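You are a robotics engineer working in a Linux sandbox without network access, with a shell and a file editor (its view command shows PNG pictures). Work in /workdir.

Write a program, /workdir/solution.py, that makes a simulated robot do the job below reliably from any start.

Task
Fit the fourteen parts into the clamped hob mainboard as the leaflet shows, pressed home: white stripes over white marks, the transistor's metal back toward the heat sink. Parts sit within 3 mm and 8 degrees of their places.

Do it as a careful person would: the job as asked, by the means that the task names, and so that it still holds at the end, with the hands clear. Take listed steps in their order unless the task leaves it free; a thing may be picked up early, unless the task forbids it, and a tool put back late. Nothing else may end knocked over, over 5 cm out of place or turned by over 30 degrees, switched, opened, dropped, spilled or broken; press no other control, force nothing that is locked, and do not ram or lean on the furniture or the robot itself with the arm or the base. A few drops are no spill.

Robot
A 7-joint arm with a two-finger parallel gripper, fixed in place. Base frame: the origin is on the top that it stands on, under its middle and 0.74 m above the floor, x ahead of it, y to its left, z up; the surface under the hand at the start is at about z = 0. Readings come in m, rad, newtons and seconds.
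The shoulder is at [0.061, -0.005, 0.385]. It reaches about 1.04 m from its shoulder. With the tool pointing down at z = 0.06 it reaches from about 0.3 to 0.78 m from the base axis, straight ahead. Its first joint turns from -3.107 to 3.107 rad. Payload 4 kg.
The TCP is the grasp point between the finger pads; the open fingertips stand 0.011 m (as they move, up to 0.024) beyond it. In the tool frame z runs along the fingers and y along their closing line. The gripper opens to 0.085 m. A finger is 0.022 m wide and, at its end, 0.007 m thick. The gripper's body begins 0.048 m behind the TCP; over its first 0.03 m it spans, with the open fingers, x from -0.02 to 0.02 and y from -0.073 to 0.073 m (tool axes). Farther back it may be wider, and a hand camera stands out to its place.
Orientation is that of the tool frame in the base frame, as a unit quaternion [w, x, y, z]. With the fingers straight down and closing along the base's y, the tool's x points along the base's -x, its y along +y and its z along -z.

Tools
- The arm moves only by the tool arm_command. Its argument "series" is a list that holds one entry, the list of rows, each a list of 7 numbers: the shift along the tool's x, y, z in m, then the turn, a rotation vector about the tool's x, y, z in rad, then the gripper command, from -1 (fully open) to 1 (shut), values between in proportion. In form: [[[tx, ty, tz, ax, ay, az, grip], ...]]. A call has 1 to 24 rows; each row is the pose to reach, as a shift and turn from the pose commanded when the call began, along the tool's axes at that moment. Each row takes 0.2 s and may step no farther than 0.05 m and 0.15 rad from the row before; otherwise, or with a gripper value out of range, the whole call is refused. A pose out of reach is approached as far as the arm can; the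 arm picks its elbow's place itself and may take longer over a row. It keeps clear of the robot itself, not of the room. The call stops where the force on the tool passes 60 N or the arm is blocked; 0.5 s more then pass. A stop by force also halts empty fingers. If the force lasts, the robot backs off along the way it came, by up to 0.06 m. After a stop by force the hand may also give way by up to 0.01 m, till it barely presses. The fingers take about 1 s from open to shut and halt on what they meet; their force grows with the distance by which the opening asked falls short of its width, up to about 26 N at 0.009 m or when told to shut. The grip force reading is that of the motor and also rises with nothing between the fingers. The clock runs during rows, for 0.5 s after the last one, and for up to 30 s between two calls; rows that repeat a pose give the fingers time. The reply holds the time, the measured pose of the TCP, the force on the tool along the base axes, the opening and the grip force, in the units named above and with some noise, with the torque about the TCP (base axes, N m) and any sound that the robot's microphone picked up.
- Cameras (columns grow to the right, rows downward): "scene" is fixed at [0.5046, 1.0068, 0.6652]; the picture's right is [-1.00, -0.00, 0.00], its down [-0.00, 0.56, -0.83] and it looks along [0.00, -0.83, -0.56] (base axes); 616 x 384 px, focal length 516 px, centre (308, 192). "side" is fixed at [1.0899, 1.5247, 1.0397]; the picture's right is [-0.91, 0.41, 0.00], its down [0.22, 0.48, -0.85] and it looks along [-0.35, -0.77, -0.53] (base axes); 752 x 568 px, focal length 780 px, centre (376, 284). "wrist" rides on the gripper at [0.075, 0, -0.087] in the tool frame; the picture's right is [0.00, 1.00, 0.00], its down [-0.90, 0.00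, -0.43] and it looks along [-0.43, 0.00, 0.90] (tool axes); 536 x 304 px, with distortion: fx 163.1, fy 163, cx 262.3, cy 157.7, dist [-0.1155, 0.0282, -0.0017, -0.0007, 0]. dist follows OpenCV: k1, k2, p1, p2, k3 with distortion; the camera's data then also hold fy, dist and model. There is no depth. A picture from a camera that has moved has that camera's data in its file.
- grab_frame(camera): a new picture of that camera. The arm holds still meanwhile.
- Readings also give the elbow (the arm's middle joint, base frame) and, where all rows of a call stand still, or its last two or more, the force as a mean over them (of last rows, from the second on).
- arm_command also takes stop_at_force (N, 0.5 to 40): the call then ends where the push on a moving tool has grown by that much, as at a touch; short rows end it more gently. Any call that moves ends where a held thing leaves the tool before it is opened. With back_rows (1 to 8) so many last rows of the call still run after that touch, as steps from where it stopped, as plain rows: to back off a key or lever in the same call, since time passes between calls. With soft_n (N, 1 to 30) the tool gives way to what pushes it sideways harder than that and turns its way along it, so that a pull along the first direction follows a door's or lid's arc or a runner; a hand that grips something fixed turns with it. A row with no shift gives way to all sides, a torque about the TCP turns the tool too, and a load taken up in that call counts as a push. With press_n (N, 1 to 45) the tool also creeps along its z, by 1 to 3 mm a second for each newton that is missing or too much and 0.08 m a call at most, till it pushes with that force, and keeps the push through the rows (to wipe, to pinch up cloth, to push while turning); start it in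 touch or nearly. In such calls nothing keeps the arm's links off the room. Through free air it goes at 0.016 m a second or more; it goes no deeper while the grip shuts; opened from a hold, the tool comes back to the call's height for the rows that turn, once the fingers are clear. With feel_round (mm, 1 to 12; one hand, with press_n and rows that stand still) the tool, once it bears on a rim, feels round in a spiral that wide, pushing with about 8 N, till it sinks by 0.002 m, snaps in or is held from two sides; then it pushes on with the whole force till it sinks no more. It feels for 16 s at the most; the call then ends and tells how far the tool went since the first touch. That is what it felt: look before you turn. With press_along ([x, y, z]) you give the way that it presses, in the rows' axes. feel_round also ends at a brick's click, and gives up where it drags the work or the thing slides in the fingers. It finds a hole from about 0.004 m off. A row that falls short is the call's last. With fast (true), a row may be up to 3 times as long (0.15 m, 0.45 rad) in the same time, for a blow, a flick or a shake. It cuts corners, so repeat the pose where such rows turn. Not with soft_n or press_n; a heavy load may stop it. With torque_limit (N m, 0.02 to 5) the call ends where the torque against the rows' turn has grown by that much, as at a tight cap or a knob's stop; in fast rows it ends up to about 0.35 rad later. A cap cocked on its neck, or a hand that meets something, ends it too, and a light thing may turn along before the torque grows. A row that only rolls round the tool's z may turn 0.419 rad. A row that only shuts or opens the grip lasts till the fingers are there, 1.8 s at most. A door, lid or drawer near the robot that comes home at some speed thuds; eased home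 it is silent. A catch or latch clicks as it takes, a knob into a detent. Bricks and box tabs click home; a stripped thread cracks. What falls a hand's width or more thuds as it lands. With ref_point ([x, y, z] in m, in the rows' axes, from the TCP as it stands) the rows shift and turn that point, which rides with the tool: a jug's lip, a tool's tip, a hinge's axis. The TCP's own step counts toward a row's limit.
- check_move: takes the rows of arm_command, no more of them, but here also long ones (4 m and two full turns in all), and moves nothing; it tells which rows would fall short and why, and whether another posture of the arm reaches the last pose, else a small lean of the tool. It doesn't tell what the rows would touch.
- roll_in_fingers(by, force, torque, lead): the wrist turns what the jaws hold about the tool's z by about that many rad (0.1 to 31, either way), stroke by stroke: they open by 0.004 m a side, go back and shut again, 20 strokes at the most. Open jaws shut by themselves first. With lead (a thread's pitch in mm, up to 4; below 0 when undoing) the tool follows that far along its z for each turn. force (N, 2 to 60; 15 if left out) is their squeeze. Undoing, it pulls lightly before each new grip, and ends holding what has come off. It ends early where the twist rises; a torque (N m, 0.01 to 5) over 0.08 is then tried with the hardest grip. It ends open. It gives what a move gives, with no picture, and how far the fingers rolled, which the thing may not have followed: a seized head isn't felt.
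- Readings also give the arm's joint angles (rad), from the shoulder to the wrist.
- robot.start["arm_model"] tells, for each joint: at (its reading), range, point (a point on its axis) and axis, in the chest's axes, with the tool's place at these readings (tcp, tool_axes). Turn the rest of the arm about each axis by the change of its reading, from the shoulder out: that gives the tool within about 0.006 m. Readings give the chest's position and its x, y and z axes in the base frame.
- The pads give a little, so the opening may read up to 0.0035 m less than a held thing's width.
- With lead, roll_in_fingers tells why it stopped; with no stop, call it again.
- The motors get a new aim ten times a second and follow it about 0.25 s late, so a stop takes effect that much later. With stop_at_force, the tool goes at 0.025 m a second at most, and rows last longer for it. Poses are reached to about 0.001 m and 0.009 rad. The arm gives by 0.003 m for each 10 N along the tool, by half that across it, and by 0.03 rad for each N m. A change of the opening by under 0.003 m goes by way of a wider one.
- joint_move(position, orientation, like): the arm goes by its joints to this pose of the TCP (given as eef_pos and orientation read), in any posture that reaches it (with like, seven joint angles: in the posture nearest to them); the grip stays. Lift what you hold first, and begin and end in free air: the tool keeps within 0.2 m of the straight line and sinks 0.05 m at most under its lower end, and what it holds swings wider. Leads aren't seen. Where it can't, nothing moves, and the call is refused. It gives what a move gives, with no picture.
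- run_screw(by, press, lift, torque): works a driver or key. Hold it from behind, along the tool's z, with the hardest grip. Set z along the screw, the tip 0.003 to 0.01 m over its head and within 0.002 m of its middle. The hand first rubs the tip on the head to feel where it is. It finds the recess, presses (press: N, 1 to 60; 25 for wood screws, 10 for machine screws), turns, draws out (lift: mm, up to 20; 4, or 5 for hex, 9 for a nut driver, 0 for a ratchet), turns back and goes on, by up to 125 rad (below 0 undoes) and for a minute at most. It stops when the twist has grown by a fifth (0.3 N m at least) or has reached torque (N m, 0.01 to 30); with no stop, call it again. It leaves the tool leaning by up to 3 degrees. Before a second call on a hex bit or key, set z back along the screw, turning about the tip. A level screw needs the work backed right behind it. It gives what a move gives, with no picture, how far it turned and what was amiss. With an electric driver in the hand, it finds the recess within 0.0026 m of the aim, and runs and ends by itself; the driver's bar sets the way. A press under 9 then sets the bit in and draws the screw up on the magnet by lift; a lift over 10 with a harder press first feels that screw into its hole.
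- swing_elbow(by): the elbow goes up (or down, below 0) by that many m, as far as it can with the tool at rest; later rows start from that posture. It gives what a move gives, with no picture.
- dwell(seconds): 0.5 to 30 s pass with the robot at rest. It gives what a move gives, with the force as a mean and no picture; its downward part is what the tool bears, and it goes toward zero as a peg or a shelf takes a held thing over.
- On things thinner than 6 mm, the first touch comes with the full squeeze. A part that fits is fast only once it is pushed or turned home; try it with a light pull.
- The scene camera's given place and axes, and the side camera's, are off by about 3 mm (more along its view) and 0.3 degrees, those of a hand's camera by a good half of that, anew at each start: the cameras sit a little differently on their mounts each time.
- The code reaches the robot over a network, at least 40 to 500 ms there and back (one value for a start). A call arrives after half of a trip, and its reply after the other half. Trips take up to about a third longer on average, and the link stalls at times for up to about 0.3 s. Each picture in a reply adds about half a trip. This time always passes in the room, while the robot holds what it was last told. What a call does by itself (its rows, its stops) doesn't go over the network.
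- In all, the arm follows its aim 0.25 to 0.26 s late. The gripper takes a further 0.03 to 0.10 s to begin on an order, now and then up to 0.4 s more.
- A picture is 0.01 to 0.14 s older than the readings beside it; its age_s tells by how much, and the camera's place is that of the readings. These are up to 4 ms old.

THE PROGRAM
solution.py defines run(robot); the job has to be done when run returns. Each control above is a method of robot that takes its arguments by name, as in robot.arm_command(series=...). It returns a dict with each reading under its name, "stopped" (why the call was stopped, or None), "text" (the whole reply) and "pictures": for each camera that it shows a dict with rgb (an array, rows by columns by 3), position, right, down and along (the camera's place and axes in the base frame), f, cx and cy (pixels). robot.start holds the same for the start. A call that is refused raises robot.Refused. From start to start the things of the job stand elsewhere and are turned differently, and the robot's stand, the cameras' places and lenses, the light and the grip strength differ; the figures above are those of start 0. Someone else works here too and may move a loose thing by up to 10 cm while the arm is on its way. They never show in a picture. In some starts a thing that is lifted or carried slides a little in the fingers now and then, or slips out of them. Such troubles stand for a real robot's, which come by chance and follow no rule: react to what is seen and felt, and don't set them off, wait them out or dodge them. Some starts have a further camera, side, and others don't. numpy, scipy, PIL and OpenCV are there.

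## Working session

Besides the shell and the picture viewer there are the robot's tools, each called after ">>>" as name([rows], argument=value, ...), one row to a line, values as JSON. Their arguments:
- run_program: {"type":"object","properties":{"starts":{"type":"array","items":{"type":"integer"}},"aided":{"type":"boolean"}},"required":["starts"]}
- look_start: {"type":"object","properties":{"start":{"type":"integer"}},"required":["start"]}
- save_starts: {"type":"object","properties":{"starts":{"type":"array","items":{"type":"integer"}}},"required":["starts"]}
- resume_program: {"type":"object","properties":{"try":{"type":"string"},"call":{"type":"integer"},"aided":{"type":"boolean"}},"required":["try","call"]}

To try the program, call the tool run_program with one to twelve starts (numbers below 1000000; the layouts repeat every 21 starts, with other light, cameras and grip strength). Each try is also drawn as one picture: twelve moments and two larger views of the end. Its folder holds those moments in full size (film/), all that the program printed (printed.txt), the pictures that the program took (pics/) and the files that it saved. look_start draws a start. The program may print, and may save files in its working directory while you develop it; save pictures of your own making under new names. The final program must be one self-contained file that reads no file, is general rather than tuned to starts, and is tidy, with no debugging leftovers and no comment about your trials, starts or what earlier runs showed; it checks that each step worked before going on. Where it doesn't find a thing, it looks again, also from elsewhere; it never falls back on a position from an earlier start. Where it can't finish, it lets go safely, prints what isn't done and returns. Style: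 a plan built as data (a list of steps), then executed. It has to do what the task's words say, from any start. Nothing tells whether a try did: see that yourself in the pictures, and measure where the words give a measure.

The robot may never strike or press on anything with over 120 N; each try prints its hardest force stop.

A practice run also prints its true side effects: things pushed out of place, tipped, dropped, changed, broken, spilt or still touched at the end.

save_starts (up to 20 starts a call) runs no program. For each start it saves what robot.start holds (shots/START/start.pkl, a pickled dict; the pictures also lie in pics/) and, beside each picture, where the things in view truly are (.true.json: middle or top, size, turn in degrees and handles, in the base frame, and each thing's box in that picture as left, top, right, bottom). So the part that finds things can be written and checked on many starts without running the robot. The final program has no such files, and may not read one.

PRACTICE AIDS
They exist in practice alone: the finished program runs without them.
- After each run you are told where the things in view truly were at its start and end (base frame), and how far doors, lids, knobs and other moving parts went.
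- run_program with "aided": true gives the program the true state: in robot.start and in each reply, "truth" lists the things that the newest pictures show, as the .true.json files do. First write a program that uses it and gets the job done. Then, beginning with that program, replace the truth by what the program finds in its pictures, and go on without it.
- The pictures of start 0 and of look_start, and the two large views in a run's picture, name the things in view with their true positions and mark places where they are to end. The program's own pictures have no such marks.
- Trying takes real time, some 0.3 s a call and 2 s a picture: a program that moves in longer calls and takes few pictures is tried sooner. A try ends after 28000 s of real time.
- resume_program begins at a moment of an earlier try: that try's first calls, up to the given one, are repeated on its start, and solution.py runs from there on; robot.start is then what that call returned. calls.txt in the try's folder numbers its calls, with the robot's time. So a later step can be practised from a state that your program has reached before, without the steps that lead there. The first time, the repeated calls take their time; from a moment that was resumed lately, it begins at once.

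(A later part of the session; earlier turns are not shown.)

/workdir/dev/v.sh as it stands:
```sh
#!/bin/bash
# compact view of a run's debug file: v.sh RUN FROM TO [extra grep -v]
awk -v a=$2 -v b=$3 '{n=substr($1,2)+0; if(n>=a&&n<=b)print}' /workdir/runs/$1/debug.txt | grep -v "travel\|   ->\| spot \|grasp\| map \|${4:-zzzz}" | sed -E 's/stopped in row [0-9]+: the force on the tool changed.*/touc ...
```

>>> run_program(starts=[0,6,12,2], aided=true)

```text
start 0: the program ran to its end; ended at 3122 s after 1301 calls; force stops 0; side effects: none; picture: runs/013_start0/film.png
truly, at the start (base frame, m): heat sink middle [0.75, 0.443, 0.019], turned -2.0 degrees; power transistor middle [0.759, 0.297, 0.022], turned -135.0 degrees; rectifier module middle [0.315, -0.071, 0.021], turned -117.0 degrees; ring choke middle [0.38, 0.096, 0.008], turned 129.0 degrees; black film capacitor middle [0.691, 0.064, 0.009], turned -149.0 degrees; control card middle [0.35, -0.112, 0.025], turned -117.0 degrees; grey film capacitor middle [0.552, 0.288, 0.01], turned 153.0 degrees; small transformer middle [0.611, -0.029, 0.014], turned -173.0 degrees; ceramic fuse middle [0.352, -0.276, 0.003], turned 44.0 degrees; yellow film capacitor middle [0.75, 0.113, 0.007], turned 43.0 degrees; white relay middle [0.461, -0.117, 0.008], turned -28.0 degrees; blue can capacitor middle [0.654, -0.007, 0.007], turned 160.0 degrees; purple can capacitor middle [0.642, 0.364, 0.006], turned 105.0 degrees; buzzer middle [0.525, -0.108, 0.01], turned 159.0 degrees; leaflet middle [0.728, -0.115, 0.133], turned -134.0 degrees; pink parts block middle [0.313, -0.076, 0.012], turned -117.0 degrees
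truly, at the end (base frame, m): heat sink middle [0.608, 0.079, 0.033], turned 45.0 degrees; power transistor middle [0.613, 0.111, 0.028], turned -135.0 degrees; rectifier module middle [0.581, 0.079, 0.027], turned -135.0 degrees; ring choke middle [0.552, 0.023, 0.035], turned 45.0 degrees; black film capacitor middle [0.512, -0.017, 0.031], turned -135.0 degrees; control card middle [0.576, 0.115, 0.031], turned -135.0 degrees; grey film capacitor middle [0.525, 0.055, 0.032], turned -135.0 degrees; small transformer middle [0.484, 0.014, 0.028], turned 45.0 degrees; ceramic fuse middle [0.568, 0.158, 0.027], turned 45.0 degrees; yellow film capacitor middle [0.533, 0.124, 0.028], turned 45.0 degrees; white relay middle [0.506, 0.096, 0.025], turned 45.0 degrees; blue can capacitor middle [0.455, -0.118, 0.007], turned 169.0 degrees; purple can capacitor middle [0.464, 0.054, 0.028], turned -135.0 degrees; buzzer middle [0.443, 0.033, 0.024], turned 45.0 degrees; leaflet middle [0.728, -0.115, 0.133], turned -134.0 degrees; pink parts block middle [0.312, -0.076, 0.012], turned -118.0 degrees
rectifier: the pins do not find their holes; trying again
black capacitor: the pins do not find their holes; trying again
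black capacitor: the pins do not find their holes; trying again
grey capacitor: the pins do not find their holes; trying again
yellow capacitor: the pins do not find their holes; trying again
Traceback (most recent call last):
  File "solution.py", line 1922, in run
    try: _run(Rec(robot))
         ~~~~^^^^^^^^^^^^
  File "solution.py", line 1911, in run
    action(*arguments)
    ~~~~~~^^^^^^^^^^^^
  File "solution.py", line 1893, in fit
    self.advance(part)
    ~~~~~~~~~~~~^^^^^^
  File "solution.py", line 1872, in advance
    guess = self.inspect(part)
  File "solution.py", line 1665, in inspect
    pictures += self.look(apply(part.pose, part.middle), direction + 0.8 * Z, part.radius, CLOSE)
                ~~~~~~~~~^^^^^^^^^^^^^^^^^^^^^^^^^^^^^^^^^^^^^^^^^^^^^^^^^^^^^^^^^^^^^^^^^^^^^^^^
  File "solution.py", line 1573, in look
    return [self.picture(balance)]
            ~~~~~~~~~~~~^^^^^^^^^
  File "solution.py", line 1557, in picture
    data = self.robot.grab_frame(camera='wrist')['pictures']['wrist']
           ~~~~~~~~~~~~~~~~~~~~~^^^^^^^^^^^^^^^^
  File "solution.py", line 114, in f
    if len(LOG)>1300: raise RuntimeError('watchdog')
                      ^^^^^^^^^^^^^^^^^^^^^^^^^^^^^^
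RuntimeError: watchdog
cpu 480 wall 3738 calls 1301

start 6: the program ran to its end; ended at 934 s after 384 calls; force stops 0; side effects: none; picture: runs/013_start6/film.png
truly, at the start (base frame, m): heat sink middle [0.501, -0.447, 0.019], turned 15.0 degrees; power transistor middle [0.556, -0.332, 0.022], turned 179.0 degrees; rectifier module middle [-0.049, -0.239, 0.021], turned -164.0 degrees; ring choke middle [0.359, -0.245, 0.022], turned 23.0 degrees; black film capacitor middle [-0.037, -0.508, 0.009], turned 83.0 degrees; control card middle [-0.054, -0.293, 0.025], turned -164.0 degrees; grey film capacitor middle [0.325, -0.157, 0.01], turned -161.0 degrees; small transformer middle [0.489, -0.069, 0.014], turned 108.0 degrees; ceramic fuse middle [-0.061, -0.418, 0.003], turned -36.0 degrees; yellow film capacitor middle [0.418, -0.447, 0.007], turned 52.0 degrees; white relay middle [0.18, -0.456, 0.008], turned -97.0 degrees; blue can capacitor middle [-0.22, -0.313, 0.007], turned 151.0 degrees; purple can capacitor middle [0.433, -0.161, 0.006], turned 82.0 degrees; buzzer middle [0.024, -0.434, 0.01], turned -14.0 degrees; leaflet middle [0.23, -0.588, 0.133], turned 180.0 degrees; pink parts block middle [0.494, -0.331, 0.007], turned 179.0 degrees
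truly, at the end (base frame, m): heat sink middle [0.286, -0.374, 0.033], turned 180.0 degrees; power transistor middle [0.312, -0.355, 0.028], turned 180.0 degrees; rectifier module middle [0.451, -0.249, 0.009], turned -1.0 degrees; ring choke middle [0.359, -0.245, 0.022], turned 23.0 degrees; black film capacitor middle [-0.037, -0.508, 0.009], turned 83.0 degrees; control card middle [-0.054, -0.293, 0.025], turned -164.0 degrees; grey film capacitor middle [0.325, -0.157, 0.01], turned -161.0 degrees; small transformer middle [0.489, -0.069, 0.014], turned 108.0 degrees; ceramic fuse middle [-0.061, -0.418, 0.003], turned -36.0 degrees; yellow film capacitor middle [0.418, -0.447, 0.007], turned 52.0 degrees; white relay middle [0.18, -0.456, 0.008], turned -97.0 degrees; blue can capacitor middle [-0.22, -0.313, 0.007], turned 151.0 degrees; purple can capacitor middle [0.433, -0.161, 0.006], turned 82.0 degrees; buzzer middle [0.024, -0.434, 0.01], turned -14.0 degrees; pink parts block middle [0.494, -0.331, 0.007], turned 179.0 degrees; leaflet middle [0.23, -0.588, 0.133], turned 180.0 degrees
rectifier: the pins do not find their holes; trying again
rectifier: the pins do not find their holes; trying again
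Traceback (most recent call last):
  File "solution.py", line 1922, in run
    try: _run(Rec(robot))
         ~~~~^^^^^^^^^^^^
  File "solution.py", line 1911, in run
    action(*arguments)
    ~~~~~~^^^^^^^^^^^^
  File "solution.py", line 1893, in fit
    self.advance(part)
    ~~~~~~~~~~~~^^^^^^
  File "solution.py", line 1872, in advance
    guess = self.inspect(part)
  File "solution.py", line 1668, in inspect
    guess = scene.judge(part, place, pictures, 5)
  File "solution.py", line 1154, in judge
    return estimate(part, place, views, levels, self.obstacles([part]), thorough) if views else None
           ~~~~~~~~^^^^^^^^^^^^^^^^^^^^^^^^^^^^^^^^^^^^^^^^^^^^^^^^^^^^^^^^^^^^^^
  File "solution.py", line 1056, in estimate
    found = improve(level + leaning + [item for item in known if item[2]], part.coarse, (3, 2, 2, 1), 12 if thorough else 2)
  File "solution.py", line 1045, in improve
    score, pose = climb(part, pose, views, surface, free, strides)
                  ~~~~~^^^^^^^^^^^^^^^^^^^^^^^^^^^^^^^^^^^^^^^^^^^
  File "solution.py", line 974, in climb
    axes = np.eye(7)[[0, 1, 5] + [3, 4] * free + [6] * bool(part.shape == 'can' and abs(pose[2, 2]) < 0.9)] * stride * MM
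                                 ~~~~~~~^~~~~~
TypeError: can't multiply sequence by non-int of type 'numpy.bool'
cpu 290 wall 1513 calls 384

start 12: the program ran to its end; ended at 988 s after 336 calls; force stops 0; side effects: none; picture: runs/013_start12/film.png
truly, at the start (base frame, m): heat sink middle [0.546, -0.07, 0.019], turned -129.0 degrees; power transistor middle [0.597, -0.327, 0.022], turned 180.0 degrees; rectifier module middle [-0.017, -0.287, 0.021], turned -163.0 degrees; ring choke middle [0.379, -0.451, 0.008], turned 68.0 degrees; black film capacitor middle [0.038, -0.562, 0.009], turned 23.0 degrees; control card middle [-0.021, -0.34, 0.025], turned -163.0 degrees; grey film capacitor middle [0.66, -0.388, 0.01], turned 80.0 degrees; small transformer middle [0.553, -0.452, 0.014], turned -70.0 degrees; ceramic fuse middle [0.041, -0.469, 0.003], turned -175.0 degrees; yellow film capacitor middle [0.251, -0.427, 0.007], turned 54.0 degrees; white relay middle [0.104, -0.37, 0.008], turned 113.0 degrees; blue can capacitor middle [0.33, -0.235, 0.007], turned -156.0 degrees; purple can capacitor middle [0.449, -0.176, 0.006], turned -75.0 degrees; buzzer middle [0.138, -0.469, 0.01], turned 180.0 degrees; leaflet middle [0.304, -0.595, 0.133], turned -179.0 degrees; pink parts block middle [0.535, -0.327, 0.007], turned 180.0 degrees
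truly, at the end (base frame, m): heat sink middle [0.336, -0.374, 0.033], turned 0.0 degrees; power transistor middle [0.435, -0.204, 0.003], turned -93.0 degrees; rectifier module middle [-0.017, -0.287, 0.021], turned -163.0 degrees; ring choke middle [0.379, -0.451, 0.008], turned 68.0 degrees; black film capacitor middle [0.038, -0.562, 0.009], turned 23.0 degrees; control card middle [-0.021, -0.34, 0.025], turned -163.0 degrees; grey film capacitor middle [0.66, -0.388, 0.01], turned 80.0 degrees; small transformer middle [0.553, -0.452, 0.014], turned -70.0 degrees; ceramic fuse middle [0.041, -0.469, 0.003], turned -175.0 degrees; yellow film capacitor middle [0.251, -0.427, 0.007], turned 54.0 degrees; white relay middle [0.104, -0.37, 0.008], turned 113.0 degrees; blue can capacitor middle [0.33, -0.235, 0.007], turned -156.0 degrees; purple can capacitor middle [0.449, -0.176, 0.006], turned -75.0 degrees; buzzer middle [0.511, -0.245, 0.01], turned -64.0 degrees; pink parts block middle [0.536, -0.327, 0.007], turned 180.0 degrees; leaflet middle [0.304, -0.595, 0.133], turned -179.0 degrees
transistor: it slipped out of the fingers; trying again
transistor: it slipped out of the fingers; trying again
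transistor: it is not where it seemed to be; trying again
transistor: it is not where it seemed to be; trying again
Traceback (most recent call last):
  File "solution.py", line 1922, in run
    try: _run(Rec(robot))
         ~~~~^^^^^^^^^^^^
  File "solution.py", line 1911, in run
    action(*arguments)
    ~~~~~~^^^^^^^^^^^^
  File "solution.py", line 1893, in fit
    self.advance(part)
    ~~~~~~~~~~~~^^^^^^
  File "solution.py", line 1872, in advance
    guess = self.inspect(part)
  File "solution.py", line 1668, in inspect
    guess = scene.judge(part, place, pictures, 5)
  File "solution.py", line 1154, in judge
    return estimate(part, place, views, levels, self.obstacles([part]), thorough) if views else None
           ~~~~~~~~^^^^^^^^^^^^^^^^^^^^^^^^^^^^^^^^^^^^^^^^^^^^^^^^^^^^^^^^^^^^^^
  File "solution.py", line 1056, in estimate
    found = improve(level + leaning + [item for item in known if item[2]], part.coarse, (3, 2, 2, 1), 12 if thorough else 2)
  File "solution.py", line 1045, in improve
    score, pose = climb(part, pose, views, surface, free, strides)
                  ~~~~~^^^^^^^^^^^^^^^^^^^^^^^^^^^^^^^^^^^^^^^^^^^
  File "solution.py", line 974, in climb
    axes = np.eye(7)[[0, 1, 5] + [3, 4] * free + [6] * bool(part.shape == 'can' and abs(pose[2, 2]) < 0.9)] * stride * MM
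                                 ~~~~~~~^~~~~~
TypeError: can't multiply sequence by non-int of type 'numpy.bool'
cpu 323 wall 1482 calls 336

start 2: the program ran to its end; ended at 1877 s after 684 calls; force stops 0; side effects: none; picture: runs/013_start2/film.png
truly, at the start (base frame, m): heat sink middle [0.495, -0.086, 0.019], turned 102.0 degrees; power transistor middle [0.447, -0.277, 0.022], turned 180.0 degrees; rectifier module middle [-0.133, -0.235, 0.021], turned -164.0 degrees; ring choke middle [0.498, -0.417, 0.008], turned 132.0 degrees; black film capacitor middle [0.016, -0.418, 0.009], turned -46.0 degrees; control card middle [-0.139, -0.288, 0.025], turned -164.0 degrees; grey film capacitor middle [0.251, -0.156, 0.01], turned 10.0 degrees; small transformer middle [0.213, -0.398, 0.014], turned 175.0 degrees; ceramic fuse middle [0.097, -0.377, 0.003], turned 19.0 degrees; yellow film capacitor middle [0.541, -0.26, 0.007], turned 91.0 degrees; white relay middle [-0.041, -0.21, 0.02], turned -170.0 degrees; blue can capacitor middle [0.147, -0.11, 0.007], turned -176.0 degrees; purple can capacitor middle [0.332, -0.427, 0.006], turned -170.0 degrees; buzzer middle [-0.083, -0.384, 0.01], turned 137.0 degrees; pink parts block middle [0.385, -0.277, 0.007], turned 180.0 degrees
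truly, at the end (base frame, m): heat sink middle [0.186, -0.324, 0.033], turned 180.0 degrees; power transistor middle [0.212, -0.305, 0.028], turned 180.0 degrees; rectifier module middle [0.166, -0.305, 0.027], turned 180.0 degrees; ring choke middle [0.106, -0.324, 0.035], turned 180.0 degrees; black film capacitor middle [0.05, -0.324, 0.031], turned 180.0 degrees; control card middle [0.188, -0.276, 0.031], turned 180.0 degrees; grey film capacitor middle [0.11, -0.282, 0.033], turned 180.0 degrees; small transformer middle [0.052, -0.282, 0.029], turned 180.0 degrees; ceramic fuse middle [0.097, -0.377, 0.003], turned 19.0 degrees; yellow film capacitor middle [0.541, -0.26, 0.007], turned 91.0 degrees; white relay middle [-0.041, -0.21, 0.02], turned -170.0 degrees; blue can capacitor middle [0.147, -0.11, 0.007], turned -176.0 degrees; purple can capacitor middle [0.332, -0.427, 0.006], turned -170.0 degrees; buzzer middle [-0.083, -0.384, 0.01], turned 137.0 degrees; pink parts block middle [-0.138, -0.236, 0.012], turned -164.0 degrees; sun gear shaft middle [-0.41, -0.232, 0.04], turned 180.0 degrees
black capacitor: the pins do not find their holes; trying again
grey capacitor: the pins do not find their holes; trying again
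relay: it is not where it seemed to be; trying again
relay: the arm finds no way there; trying again
Traceback (most recent call last):
  File "solution.py", line 1922, in run
    try: _run(Rec(robot))
         ~~~~^^^^^^^^^^^^
  File "solution.py", line 1911, in run
    action(*arguments)
    ~~~~~~^^^^^^^^^^^^
  File "solution.py", line 1893, in fit
    self.advance(part)
    ~~~~~~~~~~~~^^^^^^
  File "solution.py", line 1872, in advance
    guess = self.inspect(part)
  File "solution.py", line 1668, in inspect
    guess = scene.judge(part, place, pictures, 5)
  File "solution.py", line 1154, in judge
    return estimate(part, place, views, levels, self.obstacles([part]), thorough) if views else None
           ~~~~~~~~^^^^^^^^^^^^^^^^^^^^^^^^^^^^^^^^^^^^^^^^^^^^^^^^^^^^^^^^^^^^^^
  File "solution.py", line 1056, in estimate
    found = improve(level + leaning + [item for item in known if item[2]], part.coarse, (3, 2, 2, 1), 12 if thorough else 2)
  File "solution.py", line 1045, in improve
    score, pose = climb(part, pose, views, surface, free, strides)
                  ~~~~~^^^^^^^^^^^^^^^^^^^^^^^^^^^^^^^^^^^^^^^^^^^
  File "solution.py", line 974, in climb
    axes = np.eye(7)[[0, 1, 5] + [3, 4] * free + [6] * bool(part.shape == 'can' and abs(pose[2, 2]) < 0.9)] * stride * MM
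                                 ~~~~~~~^~~~~~
TypeError: can't multiply sequence by non-int of type 'numpy.bool'
cpu 414 wall 2719 calls 684
```

```bash
cd /workdir && cat src/f_sight.py; cat v/mock_all.txt | cut -c1-200 | head -50
```

```text
# ---------------------------------------------------------------- finding a part's pose in pictures

def backdrop(colours, paints):
    """The likeness of these colours to the paints that are expected there or close by."""
    likely = np.zeros(paints.shape, np.float32)
    for paint in np.unique(paints):
        near = cv2.dilate((paints == paint).astype(np.uint8), np.ones((4, 4)))
        likely = np.maximum(likely, near * likeness(colours, paint) * (8 if paint == 'any' else 1))
    return likely + 2 * STRAY


class View:
    """What one picture says about a part near a place: for each of its paints, how much each pixel speaks for it."""

    def __init__(self, picture, part, place, others):
        self.picture, self.part, self.eye = picture, part, picture.pose[:3, 3]
        ball = picture.project(place + (part.radius + 15 * MM) * 0.85 * lattice(*[(-1, 0, 1)] * 3))
        self.low = np.maximum(ball[ball[:, 0] > -100].min(0).astype(int), 0)
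        high = ball.max(0).astype(int)
        self.window = np.s_[self.low[1]:high[1], self.low[0]:high[0]]
        self.depth, paints = picture.render(others, self.window)
        colours = picture.rgb[self.window]
        behind = backdrop(colours, paints)
        self.purity, self.strange = purities(colours, behind), 1 / (1 + (behind / 1.5) ** 2)
        level = np.log(colours + 25)
        glint = cv2.morphologyEx(level.min(-1), cv2.MORPH_TOPHAT, cv2.getStructuringElement(cv2.MORPH_ELLIPSE, (7, 7)))
        glint = np.tanh((glint - 0.1) / 0.2)
        slope = np.sqrt(sum((np.gradient(level, axis=axis) ** 2).mean(-1) for axis in (0, 1)))
        edge = np.log(0.3 + slope / 0.06)
        marks = {'pin': 5 * glint, 'ridge': 3 * glint, 'edge': edge, 'print': 1 + edge, 'any': 0 * edge}
        layers = [marks[paint] if paint in marks else contrast(likeness(colours, paint), behind) for paint in part.paints]
        self.height = len(colours) + 2
        self.evidence = np.vstack([np.pad(layer, ((0, 2), (0, 0))) for layer in layers]).astype(np.float32)

    def shown(self, pose, surface):
        """The patches of the part's surface that it doesn't hide itself."""
        eye = apply(inverse(pose), self.eye).astype(np.float32)
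        points, areas, paints = surface
        facing = np.flatnonzero(((eye - points) * areas).sum(1) > -0.1 * np.linalg.norm(eye) * np.linalg.norm(areas, axis=1))
        rays = points[facing] + 0.03 * MM * areas[facing] / np.linalg.norm(areas[facing], axis=1, keepdims=True) - eye
        hits = self.part.cast(eye, rays).min(0)
        keep = facing[(hits > 0.999) | ((rays * areas[facing]).sum(1) > 0)]
        return points[keep].T, areas[keep].T, paints[keep]

    def tally(self, poses, shown):
        """For each pose and patch: the evidence at its pixel, and how many pixels it covers in plain sight."""
        points, areas, paints = shown
        local = (inverse(self.picture.pose) @ poses).astype(np.float32)
        x, y, z = np.moveaxis(local[:, :3, :3] @ points + local[:, :3, 3:], 1, 0)
        eyes = -np.einsum('kij,ki->kj', local[:, :3, :3], local[:, :3, 3])
        distance = np.sqrt(x * x + y * y + z * z)
        cover = np.maximum(eyes @ areas - (points * areas).sum(0), 0) / distance ** 3 * self.picture.focal[0] ** 2
        columns, rows = (np.float32(value - low) for value, low in zip(self.picture.pixels(x, y, z), self.low))
        cover *= cv2.remap(self.depth, columns, rows, cv2.INTER_NEAREST) > distance - 2 * MM
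        return cv2.remap(self.evidence, columns, rows + np.float32(paints * self.height), cv2.INTER_LINEAR), cover

    def agreement(self, pose):
        """The pixels that bear out the part at this pose, and those that it would cover or leave unexplained round it."""
        depth, paints = self.picture.render([Thing(self.part.solids, pose)], self.window)
        covered = depth < self.depth
        core = covered & np.isin(paints, list(PAINTS))
        scale = self.picture.focal[0] / np.linalg.norm(self.eye - apply(pose, self.part.middle))
        away = cv2.distanceTransform(np.uint8(~covered), cv2.DIST_L2, 3)
        borne = sum(self.purity[paint][core & (paints == paint)].sum() for paint in np.unique(paints[core]))
        return borne, core.sum() + self.strange[(away > 1.5) & (away < 1.5 + 7 * MM * scale)].sum() + 15


def views_of(part, place, pictures, others, count):
    """Views from those pictures that show the place best."""
    def blur(picture):
        pixel = picture.project(place)
        if not (12 < pixel[0] < picture.rgb.shape[1] - 12 and 12 < pixel[1] < picture.rgb.shape[0] - 12):
            return np.inf
        x, y = pixel.astype(int)
        distance = np.linalg.norm(picture.pose[:3, 3] - place)
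        depth = picture.render(others, np.s_[y - 4:y + 5:2, x - 4:x + 5:2])[0]
        return distance / picture.focal[0] if (depth > distance - 0.012).mean() > 0.5 else np.inf

    ranked = sorted(((blur(picture), i) for i, picture in enumerate(pictures)))
    return [View(pictures[i], part, place, others) for size, i in ranked[:count] if size < min(3 * ranked[0][0], 4 * MM)]


def resting(part, turns, places, level):
    """The part turned in these ways, with its middle over these places and its lowest point on this level."""
    poses = np.tile(np.eye(4), (len(turns), 1, 1))
    poses[:, :3, :3] = turns
    poses[:, :2, 3] = (places - turns @ part.middle)[:, :2]
    poses[:, 2, 3] = level - (turns[:, 2] @ part.hull.T).min(1)
    return poses


def climb(part, pose, views, surface, free, strides):
    """Improve the pose on its level, tilting it or not; gives its score and the pose."""
    def scores(steps):
        spins, rolls = (Rotation.from_rotvec(way / part.radius).as_matrix() for way in (steps[:, 3:6], steps[:, 6:] * 3 * Z))
        poses = resting(part, spins @ pose[:3, :3] @ rolls, apply(pose, part.middle) + steps[:, :3], level)
        return poses, sum(np.einsum('kn,kn->k', *view.tally(poses, patches)) for view, patches in zip(views, shown))

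    level = apply(pose, part.hull)[:, 2].min()
    for number, stride in enumerate(strides):
        if number % 4 == 0 or number == len(strides) - 1:
            shown = [view.shown(pose, surface) for view in views]
        axes = np.eye(7)[[0, 1, 5] + [3, 4] * free + [6] * bool(part.shape == 'can' and abs(pose[2, 2]) < 0.9)] * stride * MM
        _, (here, *around) = scores(np.vstack([0 * axes[:1], axes, -axes]))
        ahead, back = np.reshape(around, (2, -1))
        best = np.clip((ahead - back) / 2 / np.maximum(2 * here - ahead - back, np.abs(ahead - back).max() / 3 + 1e-6), -1.5, 1.5)
        poses, values = scores(np.outer((0, 0.5, 1, 2), best @ axes))
        pose = poses[values.argmax()]
    return values.max(), pose


def difference(part, A, B):
    """The angle between two poses, but for turns that leave the part as it was."""
    if part.shape == 'rod':
        return np.arccos(min(abs(A[:3, 0] @ B[:3, 0]), 1))
    relative = A[:3, :3].T @ B[:3, :3]
    return min(np.arccos(np.clip((np.trace(turn(angle * DEG * Z) @ relative) - 1) / 2, -1, 1)) for angle in part.turns)


def lean_of(part, pose):
    """By how much the pose is off the nearest way of lying on a level surface."""
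    up = pose[2, :3]
    if part.shape == 'rod':
        return np.arcsin(min(abs(up[0]), 1))
    if part.shape == 'can':
        return min(abs(np.arccos(np.clip(up[2], -1, 1)) - np.arccos(rest[2])) for rest in part.rests)
    return np.arccos(min(1, max(turn(angle * DEG * Z) @ rest @ up for rest in part.rests for angle in part.turns)))


def distinct(part, found, count, angle=25 * DEG):
    """The best of these (score, pose, free) that differ from one another."""
    kept = []
    for item in sorted(found, key=lambda item: -item[0]):
        if len(kept) < count and all(difference(part, item[1], other[1]) > angle or item[2] != other[2] for other in kept):
            kept.append(item)
    return kept


def seeds(part, place, levels, leaning):
    """Ways in which the part may rest or lean near the place, as (pose, free)."""
    found = []
    for level, up in itertools.product(levels, part.rests):
        span = 180 if part.shape == 'rod' or abs(up[2]) > 0.99 and 180 in part.turns else 360
        turns = np.array([turn(yaw * DEG * Z) @ swing(up, Z) for yaw in range(0, span, 30)])
        for sunk in (0, PIN) if up[2] > 0.99 and level > PIN and len(part.pins) else (0,):
            found += [(pose, False) for pose in resting(part, turns, place, level - sunk)]
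    turns = Rotation.random(150, random_state=0).as_matrix()
    return found + [(pose, True) for pose in resting(part, turns, place, min(levels)) if leaning]


def fit_of(pose, views):
    """From 0 to about 0.7: how well the part at this pose accounts for what the views show."""
    borne, claimed = np.sum([view.agreement(pose) for view in views], 0)
    return borne / claimed


@dataclass
class Estimate:
    pose: np.ndarray
    fit: float
    match: float
    lead: float
    leaning: bool


def estimate(part, place, views, levels, obstacles, thorough=True):
    """The pose that explains the views best, the share of it that matches, and its lead over other poses."""
    def room(pose):
        return obstacles.distances(apply(pose, part.skin[part.skin[:, 2] >= 0])).min(initial=1) / MM

    def improve(items, surface, strides, count):
        better = []
        for _, pose, free in items:
            score, pose = climb(part, pose, views, surface, free, strides)
            doubt = 0.02 * max(-room(pose) - 2.5, 0) + free * (0.04 + min(0.03 * max(room(pose) - 2, 0), 0.15))
            if not free or lean_of(part, pose) > 6 * DEG:
                better.append((score - doubt * abs(score), pose, free))
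        return distinct(part, better, count)

    starts = seeds(part, place, levels, thorough and obstacles.distances(place[None]).min() < part.radius + 8 * MM)
    found = sorted(((*climb(part, pose, views[:3], part.coarse, False, (3,)), free) for pose, free in starts), key=lambda item: -item[0])
    level, leaning = (distinct(part, [item for item in found if item[2] == free], count, 15 * DEG)
                      for free, count in ((False, 30 if thorough else 8), (True, 14)))
    known = [(0, part.pose, lean_of(part, part.pose) > 6 * DEG)] if thorough and part.pose is not None else []
    found = improve(level + leaning + [item for item in known if item[2]], part.coarse, (3, 2, 2, 1), 12 if thorough else 2)
    hops = [(0, pose @ frame(at=X * way * part.size[0] / 12), free) for _, pose, free in found[:2] for way in (-1, 1)]
    found = improve(found + hops * ('ridge' in part.paints), part.fine, (1.5, 1, 1, 0.5, 0.5), 6)
    if thorough:
        found = improve(found + [(0, pose, True) for _, pose, free in found[:2] if not free], part.fine, (1, 1, 0.7, 0.5, 0.3, 0.3), 8)
    score, pose, free = found[0]
    cover = sum(view.tally(pose[None], view.shown(pose, part.fine))[1].sum() for view in views)
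    rival = max([other[0] for other in found if difference(part, pose, other[1]) > 25 * DEG], default=0)
    return Estimate(pose, fit_of(pose, views) / max(-room(pose) / 5, 1), score / (cover + 1), (score - rival) / (cover + 1), free)
0 {'j': 2} buzzer:sF1 purple:sF1 blue c:sF2
1 {'j': 0} heat s:fusesF ring c:PF buzzer:st2F1 purple:sF1 blue c:szF2
2 {'j': 0} relay:FL16 yellow:sFL16 buzzer:sF1L16 purple:sF1L16 blue c:szFL16
3 {'j': 0} heat s:fusesF buzzer:szF1 purple:sF1 blue c:F1
4 {'j': 0} ring c:sF1 buzzer:sF1L16 purple:sF1L16 blue c:sF2
5 {'j': 0} rectif:F1 ring c:szF1 relay:szF buzzer:sF1L16 purple:sF1L16 blue c:sF2
6 {'j': 0} ring c:s2F1 relay:F1 fuse:s0F buzzer:sF1(47s) purple:F1 blue c:szF2(41s)
7 {'j': 0} ring c:F2 transf:sFL16 grey c:szFL16 relay:sFL26(51s) yellow:FL16 buzzer:sF1L26 purple:sF1L26 blue c:sTsF2L26
8 {'j': 0} buzzer:sF1 purple:F1 blue c:sF2
9 {'j': 0} heat s:s2F relay:F1 fuse:s-0t2F buzzer:s1t2F1 purple:sF1 blue c:sF2
10 {'j': 0} buzzer:sF1 purple:sF1 blue c:F2
11 {'j': 9} rectif:F1 ring c:szF grey c:fusesF buzzer:sF1 purple:sF1 blue c:F2
12 {'j': 0} ring c:sF2 yellow:F2 buzzer:sF1 purple:F1 blue c:sszF2
13 {'j': 0} ring c:F1 transf:fusesF buzzer:F1 purple:F1
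14 {'j': 0} relay:sFL16 buzzer:s2F1L16 purple:F1L16 blue c:szFL16
15 {'j': 0} ring c:F1 relay:F1 yellow:EF buzzer:sF1 purple:sF1 blue c:F1
16 {'j': 4} rectif:F1 black :sF<the arm finds no w>F<the arm finds no w>P<the arm finds no w>P<FAILED at [437.4, 65.7, 8.5] up [0.0, 1.0, 0.0] yaw -153>(44s) ring c:szF fuse:s2F buzzer:sF1L26 purple:F
17 {'j': 3} ring c:PF fuse:s1t2F buzzer:sF1 purple:sF1 blue c:ssszszF
19 {'j': 0} ring c:fusesF transf:F1 grey c:F0 buzzer:sF1 purple:sF1 blue c:szF
20 {'j': 3} fuse:s2F buzzer:sF1 purple:sF1 blue c:F1
```

```bash
cd /workdir && dev/v.sh 013_start0 60 520 "descend" | head -170
```

```text
#60 shut 0.028 0.028 [-0.152 0.115 -0.348] [-0.05 0. -0.12]
#69 stroke 0 1 [ 0.3 -0.1 10.4] [-2.4 1.4 1. ] -0.01 True
#72 stroke 0 -1 [ 0.3 -0. 10.4] [ 2.4 -0.2 -0.9] 0.03 True
#75 pressed [ 0. -0.5 6. ] [ 0.25 -0.08 5.5 ] 0.0 True
#91 inspect transistor 3 (0.57,0.64,0.108,False,'at [-317.1,-5.3,24.5] up [0,0,1] yaw 0','ERR [0.2,0.1,-0.5] dyaw 0 tilt 0/0')
#91 move transistor plug_in 9.3 2.2 0.016 0.004 [[1,0,0],[0,0.5,-0.9]] at [-82,23,30.5] up [0,0,1] yaw 0
#94 hover 0.562 0.023 0.024
#99 shut 0.015 0.016 [-0.051 -0.181 -0.462] [-0.06 -0.15 -0.09]
#105 stroke 0 1 [ 0.2 -0.3 5.3] [-4.1 1. -1.3] 0.07 True
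#110 stroke 0 -1 [-0.1 -0.3 5.3] [2.4 1.8 1.2] -0.06 True
#115 pressed [-0.1 0.4 -0.2] [-2.51 1.95 5.73] -0.06 True
#131 inspect rectifier 3 (0.61,0.62,0.047,False,'at [258.5,-58.6,24] up [0,0,1] yaw 18','ERR [-0.8,-0.8,0] dyaw 0 tilt 0/0')
#131 move rectifier plug_in 10.6 2.8 0.03 0.004 [[1,0,0],[0,-0.3,-1]] at [-36,23,30] up [0,0,1] yaw 0
#134 hover 0.584 0.037 0.038
#138 shut 0.030 0.03 [ 0.245 0.198 -0.513] [0.05 0.34 0.33]
#146 stroke 0 1 [ 0.2 -0.5 7.1] [-1.1 -1.4 0.6] 0.06 False
#151 stroke 0 -1 [-1.8 -0.4 5.8] [3.2 1. 1.4] 0.05 True
#156 stroke 0 1 [ 0.3 -0.6 6.9] [-1.2 -2.2 0.6] 0.03 False
#158 stroke 0 -1 [-4.7 -2. 5.8] [ 0. -0.2 0.7] 0.03 False
#164 stroke 1.7 1 [3.4 1.9 7.3] [-1.3 -2.3 1.5] 0.06 False
#169 stroke 1.7 -1 [-0.6 0.1 5.7] [ 1.7 -1.6 1.3] 0.07 False
#180 stroke -1.7 1 [ 1.8 -0.4 7. ] [-0.6 -0.1 0.1] -0.03 False
#185 stroke -1.7 -1 [-3. 0. 6.] [ 0.3 -0.2 0.3] 0.01 False
#194 stroke 3.4 1 [1.5 0.8 7.7] [-0.1 0.3 -0.2] -0.03 False
#199 stroke 3.4 -1 [-0.5 -0.1 5.7] [ 3.3 -1.8 2. ] 0.06 True
#204 stroke 3.4 1 [ 0.9 -0.2 6. ] [-1.7 -1.9 0.9] 0.1 False
#209 stroke 3.4 -1 [-1.9 -0.2 5.4] [ 5.7 -0.3 4. ] 0.09 True
#219 stroke -3.4 1 [ 3.7 -3.6 6. ] [ 0.1 0.1 -0. ] -0.05 False
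#224 stroke -3.4 -1 [-1.6 -4.2 5.9] [-0.1 0.1 0. ] 0.0 False
#228 down [ 2.010 -0.677 6. ] [0.3 0.1 1.6] touch
#231 TROUBLE the pins do not find their holes
#238 inspect rectifier 3 (0.72,0.81,0.034,False,'at [253.3,-42.8,16.5] up [0,-1,0] yaw 18','ERR [-0.7,0,0.5] dyaw 0 tilt 89/90')
#238 move rectifier set_down 7.0 3.9 0.03 0.004 [[1,0,0],[0,1,0]] at [-15,-165,2.5] up [0,-1,0] yaw 135
#241 hover 0.648 0.038 0.038
#245 shut 0.03 0.03 [-0.298 -0.325 0.284] [0.18 0.3 0. ]
#250 down [-0.478 -0.207 0.1 ] [ 0.1 -0.7 -0.3] touch
#260 inspect rectifier 3 (0.41,0.61,0.075,False,'at [-14.3,-165.5,2.5] up [0,-1,0] yaw 135','ERR [-0.3,-0.5,0.5] dyaw 0 tilt 89/90')
#260 move rectifier plug_in 7.9 1.2 0.03 0.004 [[1,0,0],[0,0.6,-0.8]] at [-36,23,30] up [0,0,1] yaw 0
#263 hover 0.534 0.037 0.038
#268 shut 0.03 0.03 [ 0.239 -0.211 0.791 ] [ 0.17 -0.1 0.25]
#279 stroke 0 1 [-0.3 0.1 3.9] [-2.2 0.7 2.3] 0.0 False
#284 stroke 0 -1 [-0.6 0.3 3.5] [ 5.6 -2.1 4.4] 0.01 True
#289 stroke 0 1 [-0.2 -0. 4.3] [-2.4 1.9 -0.1] 0.0 True
#294 pressed [ 0.3 0.1 -0.7] [-0.5 0.2 5.64] -0.01 True
#310 inspect black capacitor 3 (0.45,0.61,0.03,False,'at [-104.4,107.6,8.5] up [0,1,0] yaw -15','ERR [-1.1,0.3,-0.5] dyaw -1 tilt 89/90')
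#310 move black capacitor set_down 9.3 4.0 0.036 0.004 [[1,0,0],[0,-1,0]] at [-15,-165,8.5] up [0,1,0] yaw -14
#314 hover 0.620 0.044 0.044
#319 shut 0.035 0.036 [0.631 0.595 0.821] [0.47 0.01 0.49]
#324 down [-0.093 -0.459 0.2 ] [ 0.9 -0.2 0.2] touch
#336 inspect black capacitor 3 (0.44,0.54,0.031,False,'at [-14.4,-165.1,8.5] up [0,1,0] yaw -14','ERR [-0.4,-0.2,-0.5] dyaw 0 tilt 89/90')
#336 move black capacitor plug_in 10.0 3.5 0.036 0.004 [[-1,0,0],[0,-0.6,-0.8]] at [80,42,34] up [0,0,1] yaw 0
#341 hover 0.598 0.043 0.044
#345 shut 0.035 0.036 [-0.164 0.243 -0.332] [-0.16 -0.1 0.09]
#353 stroke 0 1 [2.5 0.7 7.7] [ 0.2 -0.1 0.4] -0.04 False
#358 stroke 0 -1 [-1.6 -0.2 7.5] [1. 0.5 3. ] -0.05 False
#364 stroke 1.7 1 [2.8 1.9 7.4] [ 0.1 -0.1 0.5] -0.02 False
#365 stroke 1.7 -1 [-1.8 2. 7.6] [0.1 0. 0.1] 0.01 False
#372 stroke -1.7 1 [ 2.3 -1.1 7.5] [0.1 0.1 0.3] 0.0 False
#377 stroke -1.7 -1 [-1. -1.3 7.5] [1.2 0. 2.9] -0.02 False
#384 stroke 3.4 1 [3.2 3.1 7.6] [ 0.2 -0.2 0.2] -0.02 False
#386 stroke 3.4 -1 [-1.8 3.4 7.4] [1.2 0.4 2.6] 0.0 False
#396 stroke -3.4 1 [ 0.6 -3.6 6.3] [-2. 1.6 1.7] -0.01 False
#400 stroke -3.4 -1 [-0.5 -3.7 7. ] [ 5.8 -1.4 0.8] -0.09 True
#404 stroke -3.4 1 [ 1.4 -3.7 7.2] [-1.6 -0.8 0.7] -0.03 False
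#409 stroke -3.4 -1 [-4.8 -4. 7.3] [0.2 0.4 0.6] 0.03 False
#414 down [-0.090 0.423 3.4 ] [-0.3 1.1 0.5] touch
#417 TROUBLE the pins do not find their holes
#425 inspect black capacitor 3 (0.37,0.54,0.028,False,'at [-13.6,-164.3,8.5] up [0,1,0] yaw -14','ERR [-0.3,-0.4,-0.5] dyaw 0 tilt 89/90')
#425 move black capacitor plug_in 9.1 3.5 0.036 0.004 [[1,0,0],[0,-0.7,-0.7]] at [80,42,34] up [0,0,1] yaw 180
#427 hover None 0.043 0.044
#431 shut 0.036 0.036 [ 0.206 0.084 -0.420] [ 0.22 -0.03 -0.08]
#441 stroke 0 1 [3.2 0.8 6.2] [-0.3 -0.6 0.6] 0.02 False
#442 stroke 0 -1 [-2.4 -0.4 6. ] [-0. 0.1 0.2] -0.01 False
#448 stroke 1.7 1 [2. 1.3 5.6] [-1.2 -0.3 2.7] 0.01 False
#451 stroke 1.7 -1 [-1.9 1.3 5.8] [-0.1 -0.2 -0.3] 0.0 False
#457 stroke -1.7 1 [ 0.5 -0.3 5.6] [-1.4 1.9 1.2] 0.06 False
#462 stroke -1.7 -1 [-0.8 -0.3 5.3] [ 4.3 -1.1 2.2] 0.12 True
#467 stroke -1.7 1 [ 1.5 -0.5 5.7] [-1. -0.1 0.9] 0.06 False
#468 stroke -1.7 -1 [-3.7 0.4 5.9] [ 1.6 -0.9 1.1] -0.02 False
#474 stroke 3.4 1 [3.4 4.3 6. ] [ 0. -0.2 0.2] 0.0 False
#478 stroke 3.4 -1 [-1.5 4.3 5.8] [1.1 0.1 3.8] 0.04 False
#486 stroke -3.4 1 [ 2.3 -3.4 5.9] [ 0.2 -0.2 0.4] 0.0 False
#490 stroke -3.4 -1 [-1.8 -4.1 7. ] [-0.3 0.2 -0.4] -0.01 False
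#498 down [ 0.327 -0.542 -0.2 ] [ 0.8 0.5 -0.7] touch
#500 TROUBLE the pins do not find their holes
#509 inspect black capacitor 3 (0.42,0.55,0.03,False,'at [-12.9,-163.7,8.5] up [0,1,0] yaw -14','ERR [-0.5,-0.2,-0.5] dyaw 0 tilt 89/90')
#509 move black capacitor plug_in 7.5 3.5 0.036 0.004 [[-1,0,0],[0,-0.6,-0.8]] at [80,42,34] up [0,0,1] yaw 0
#513 hover 0.609 0.043 0.044
#518 shut 0.035 0.036 [0.491 0.175 0.130] [-0.01 -0.05 0.06]
```

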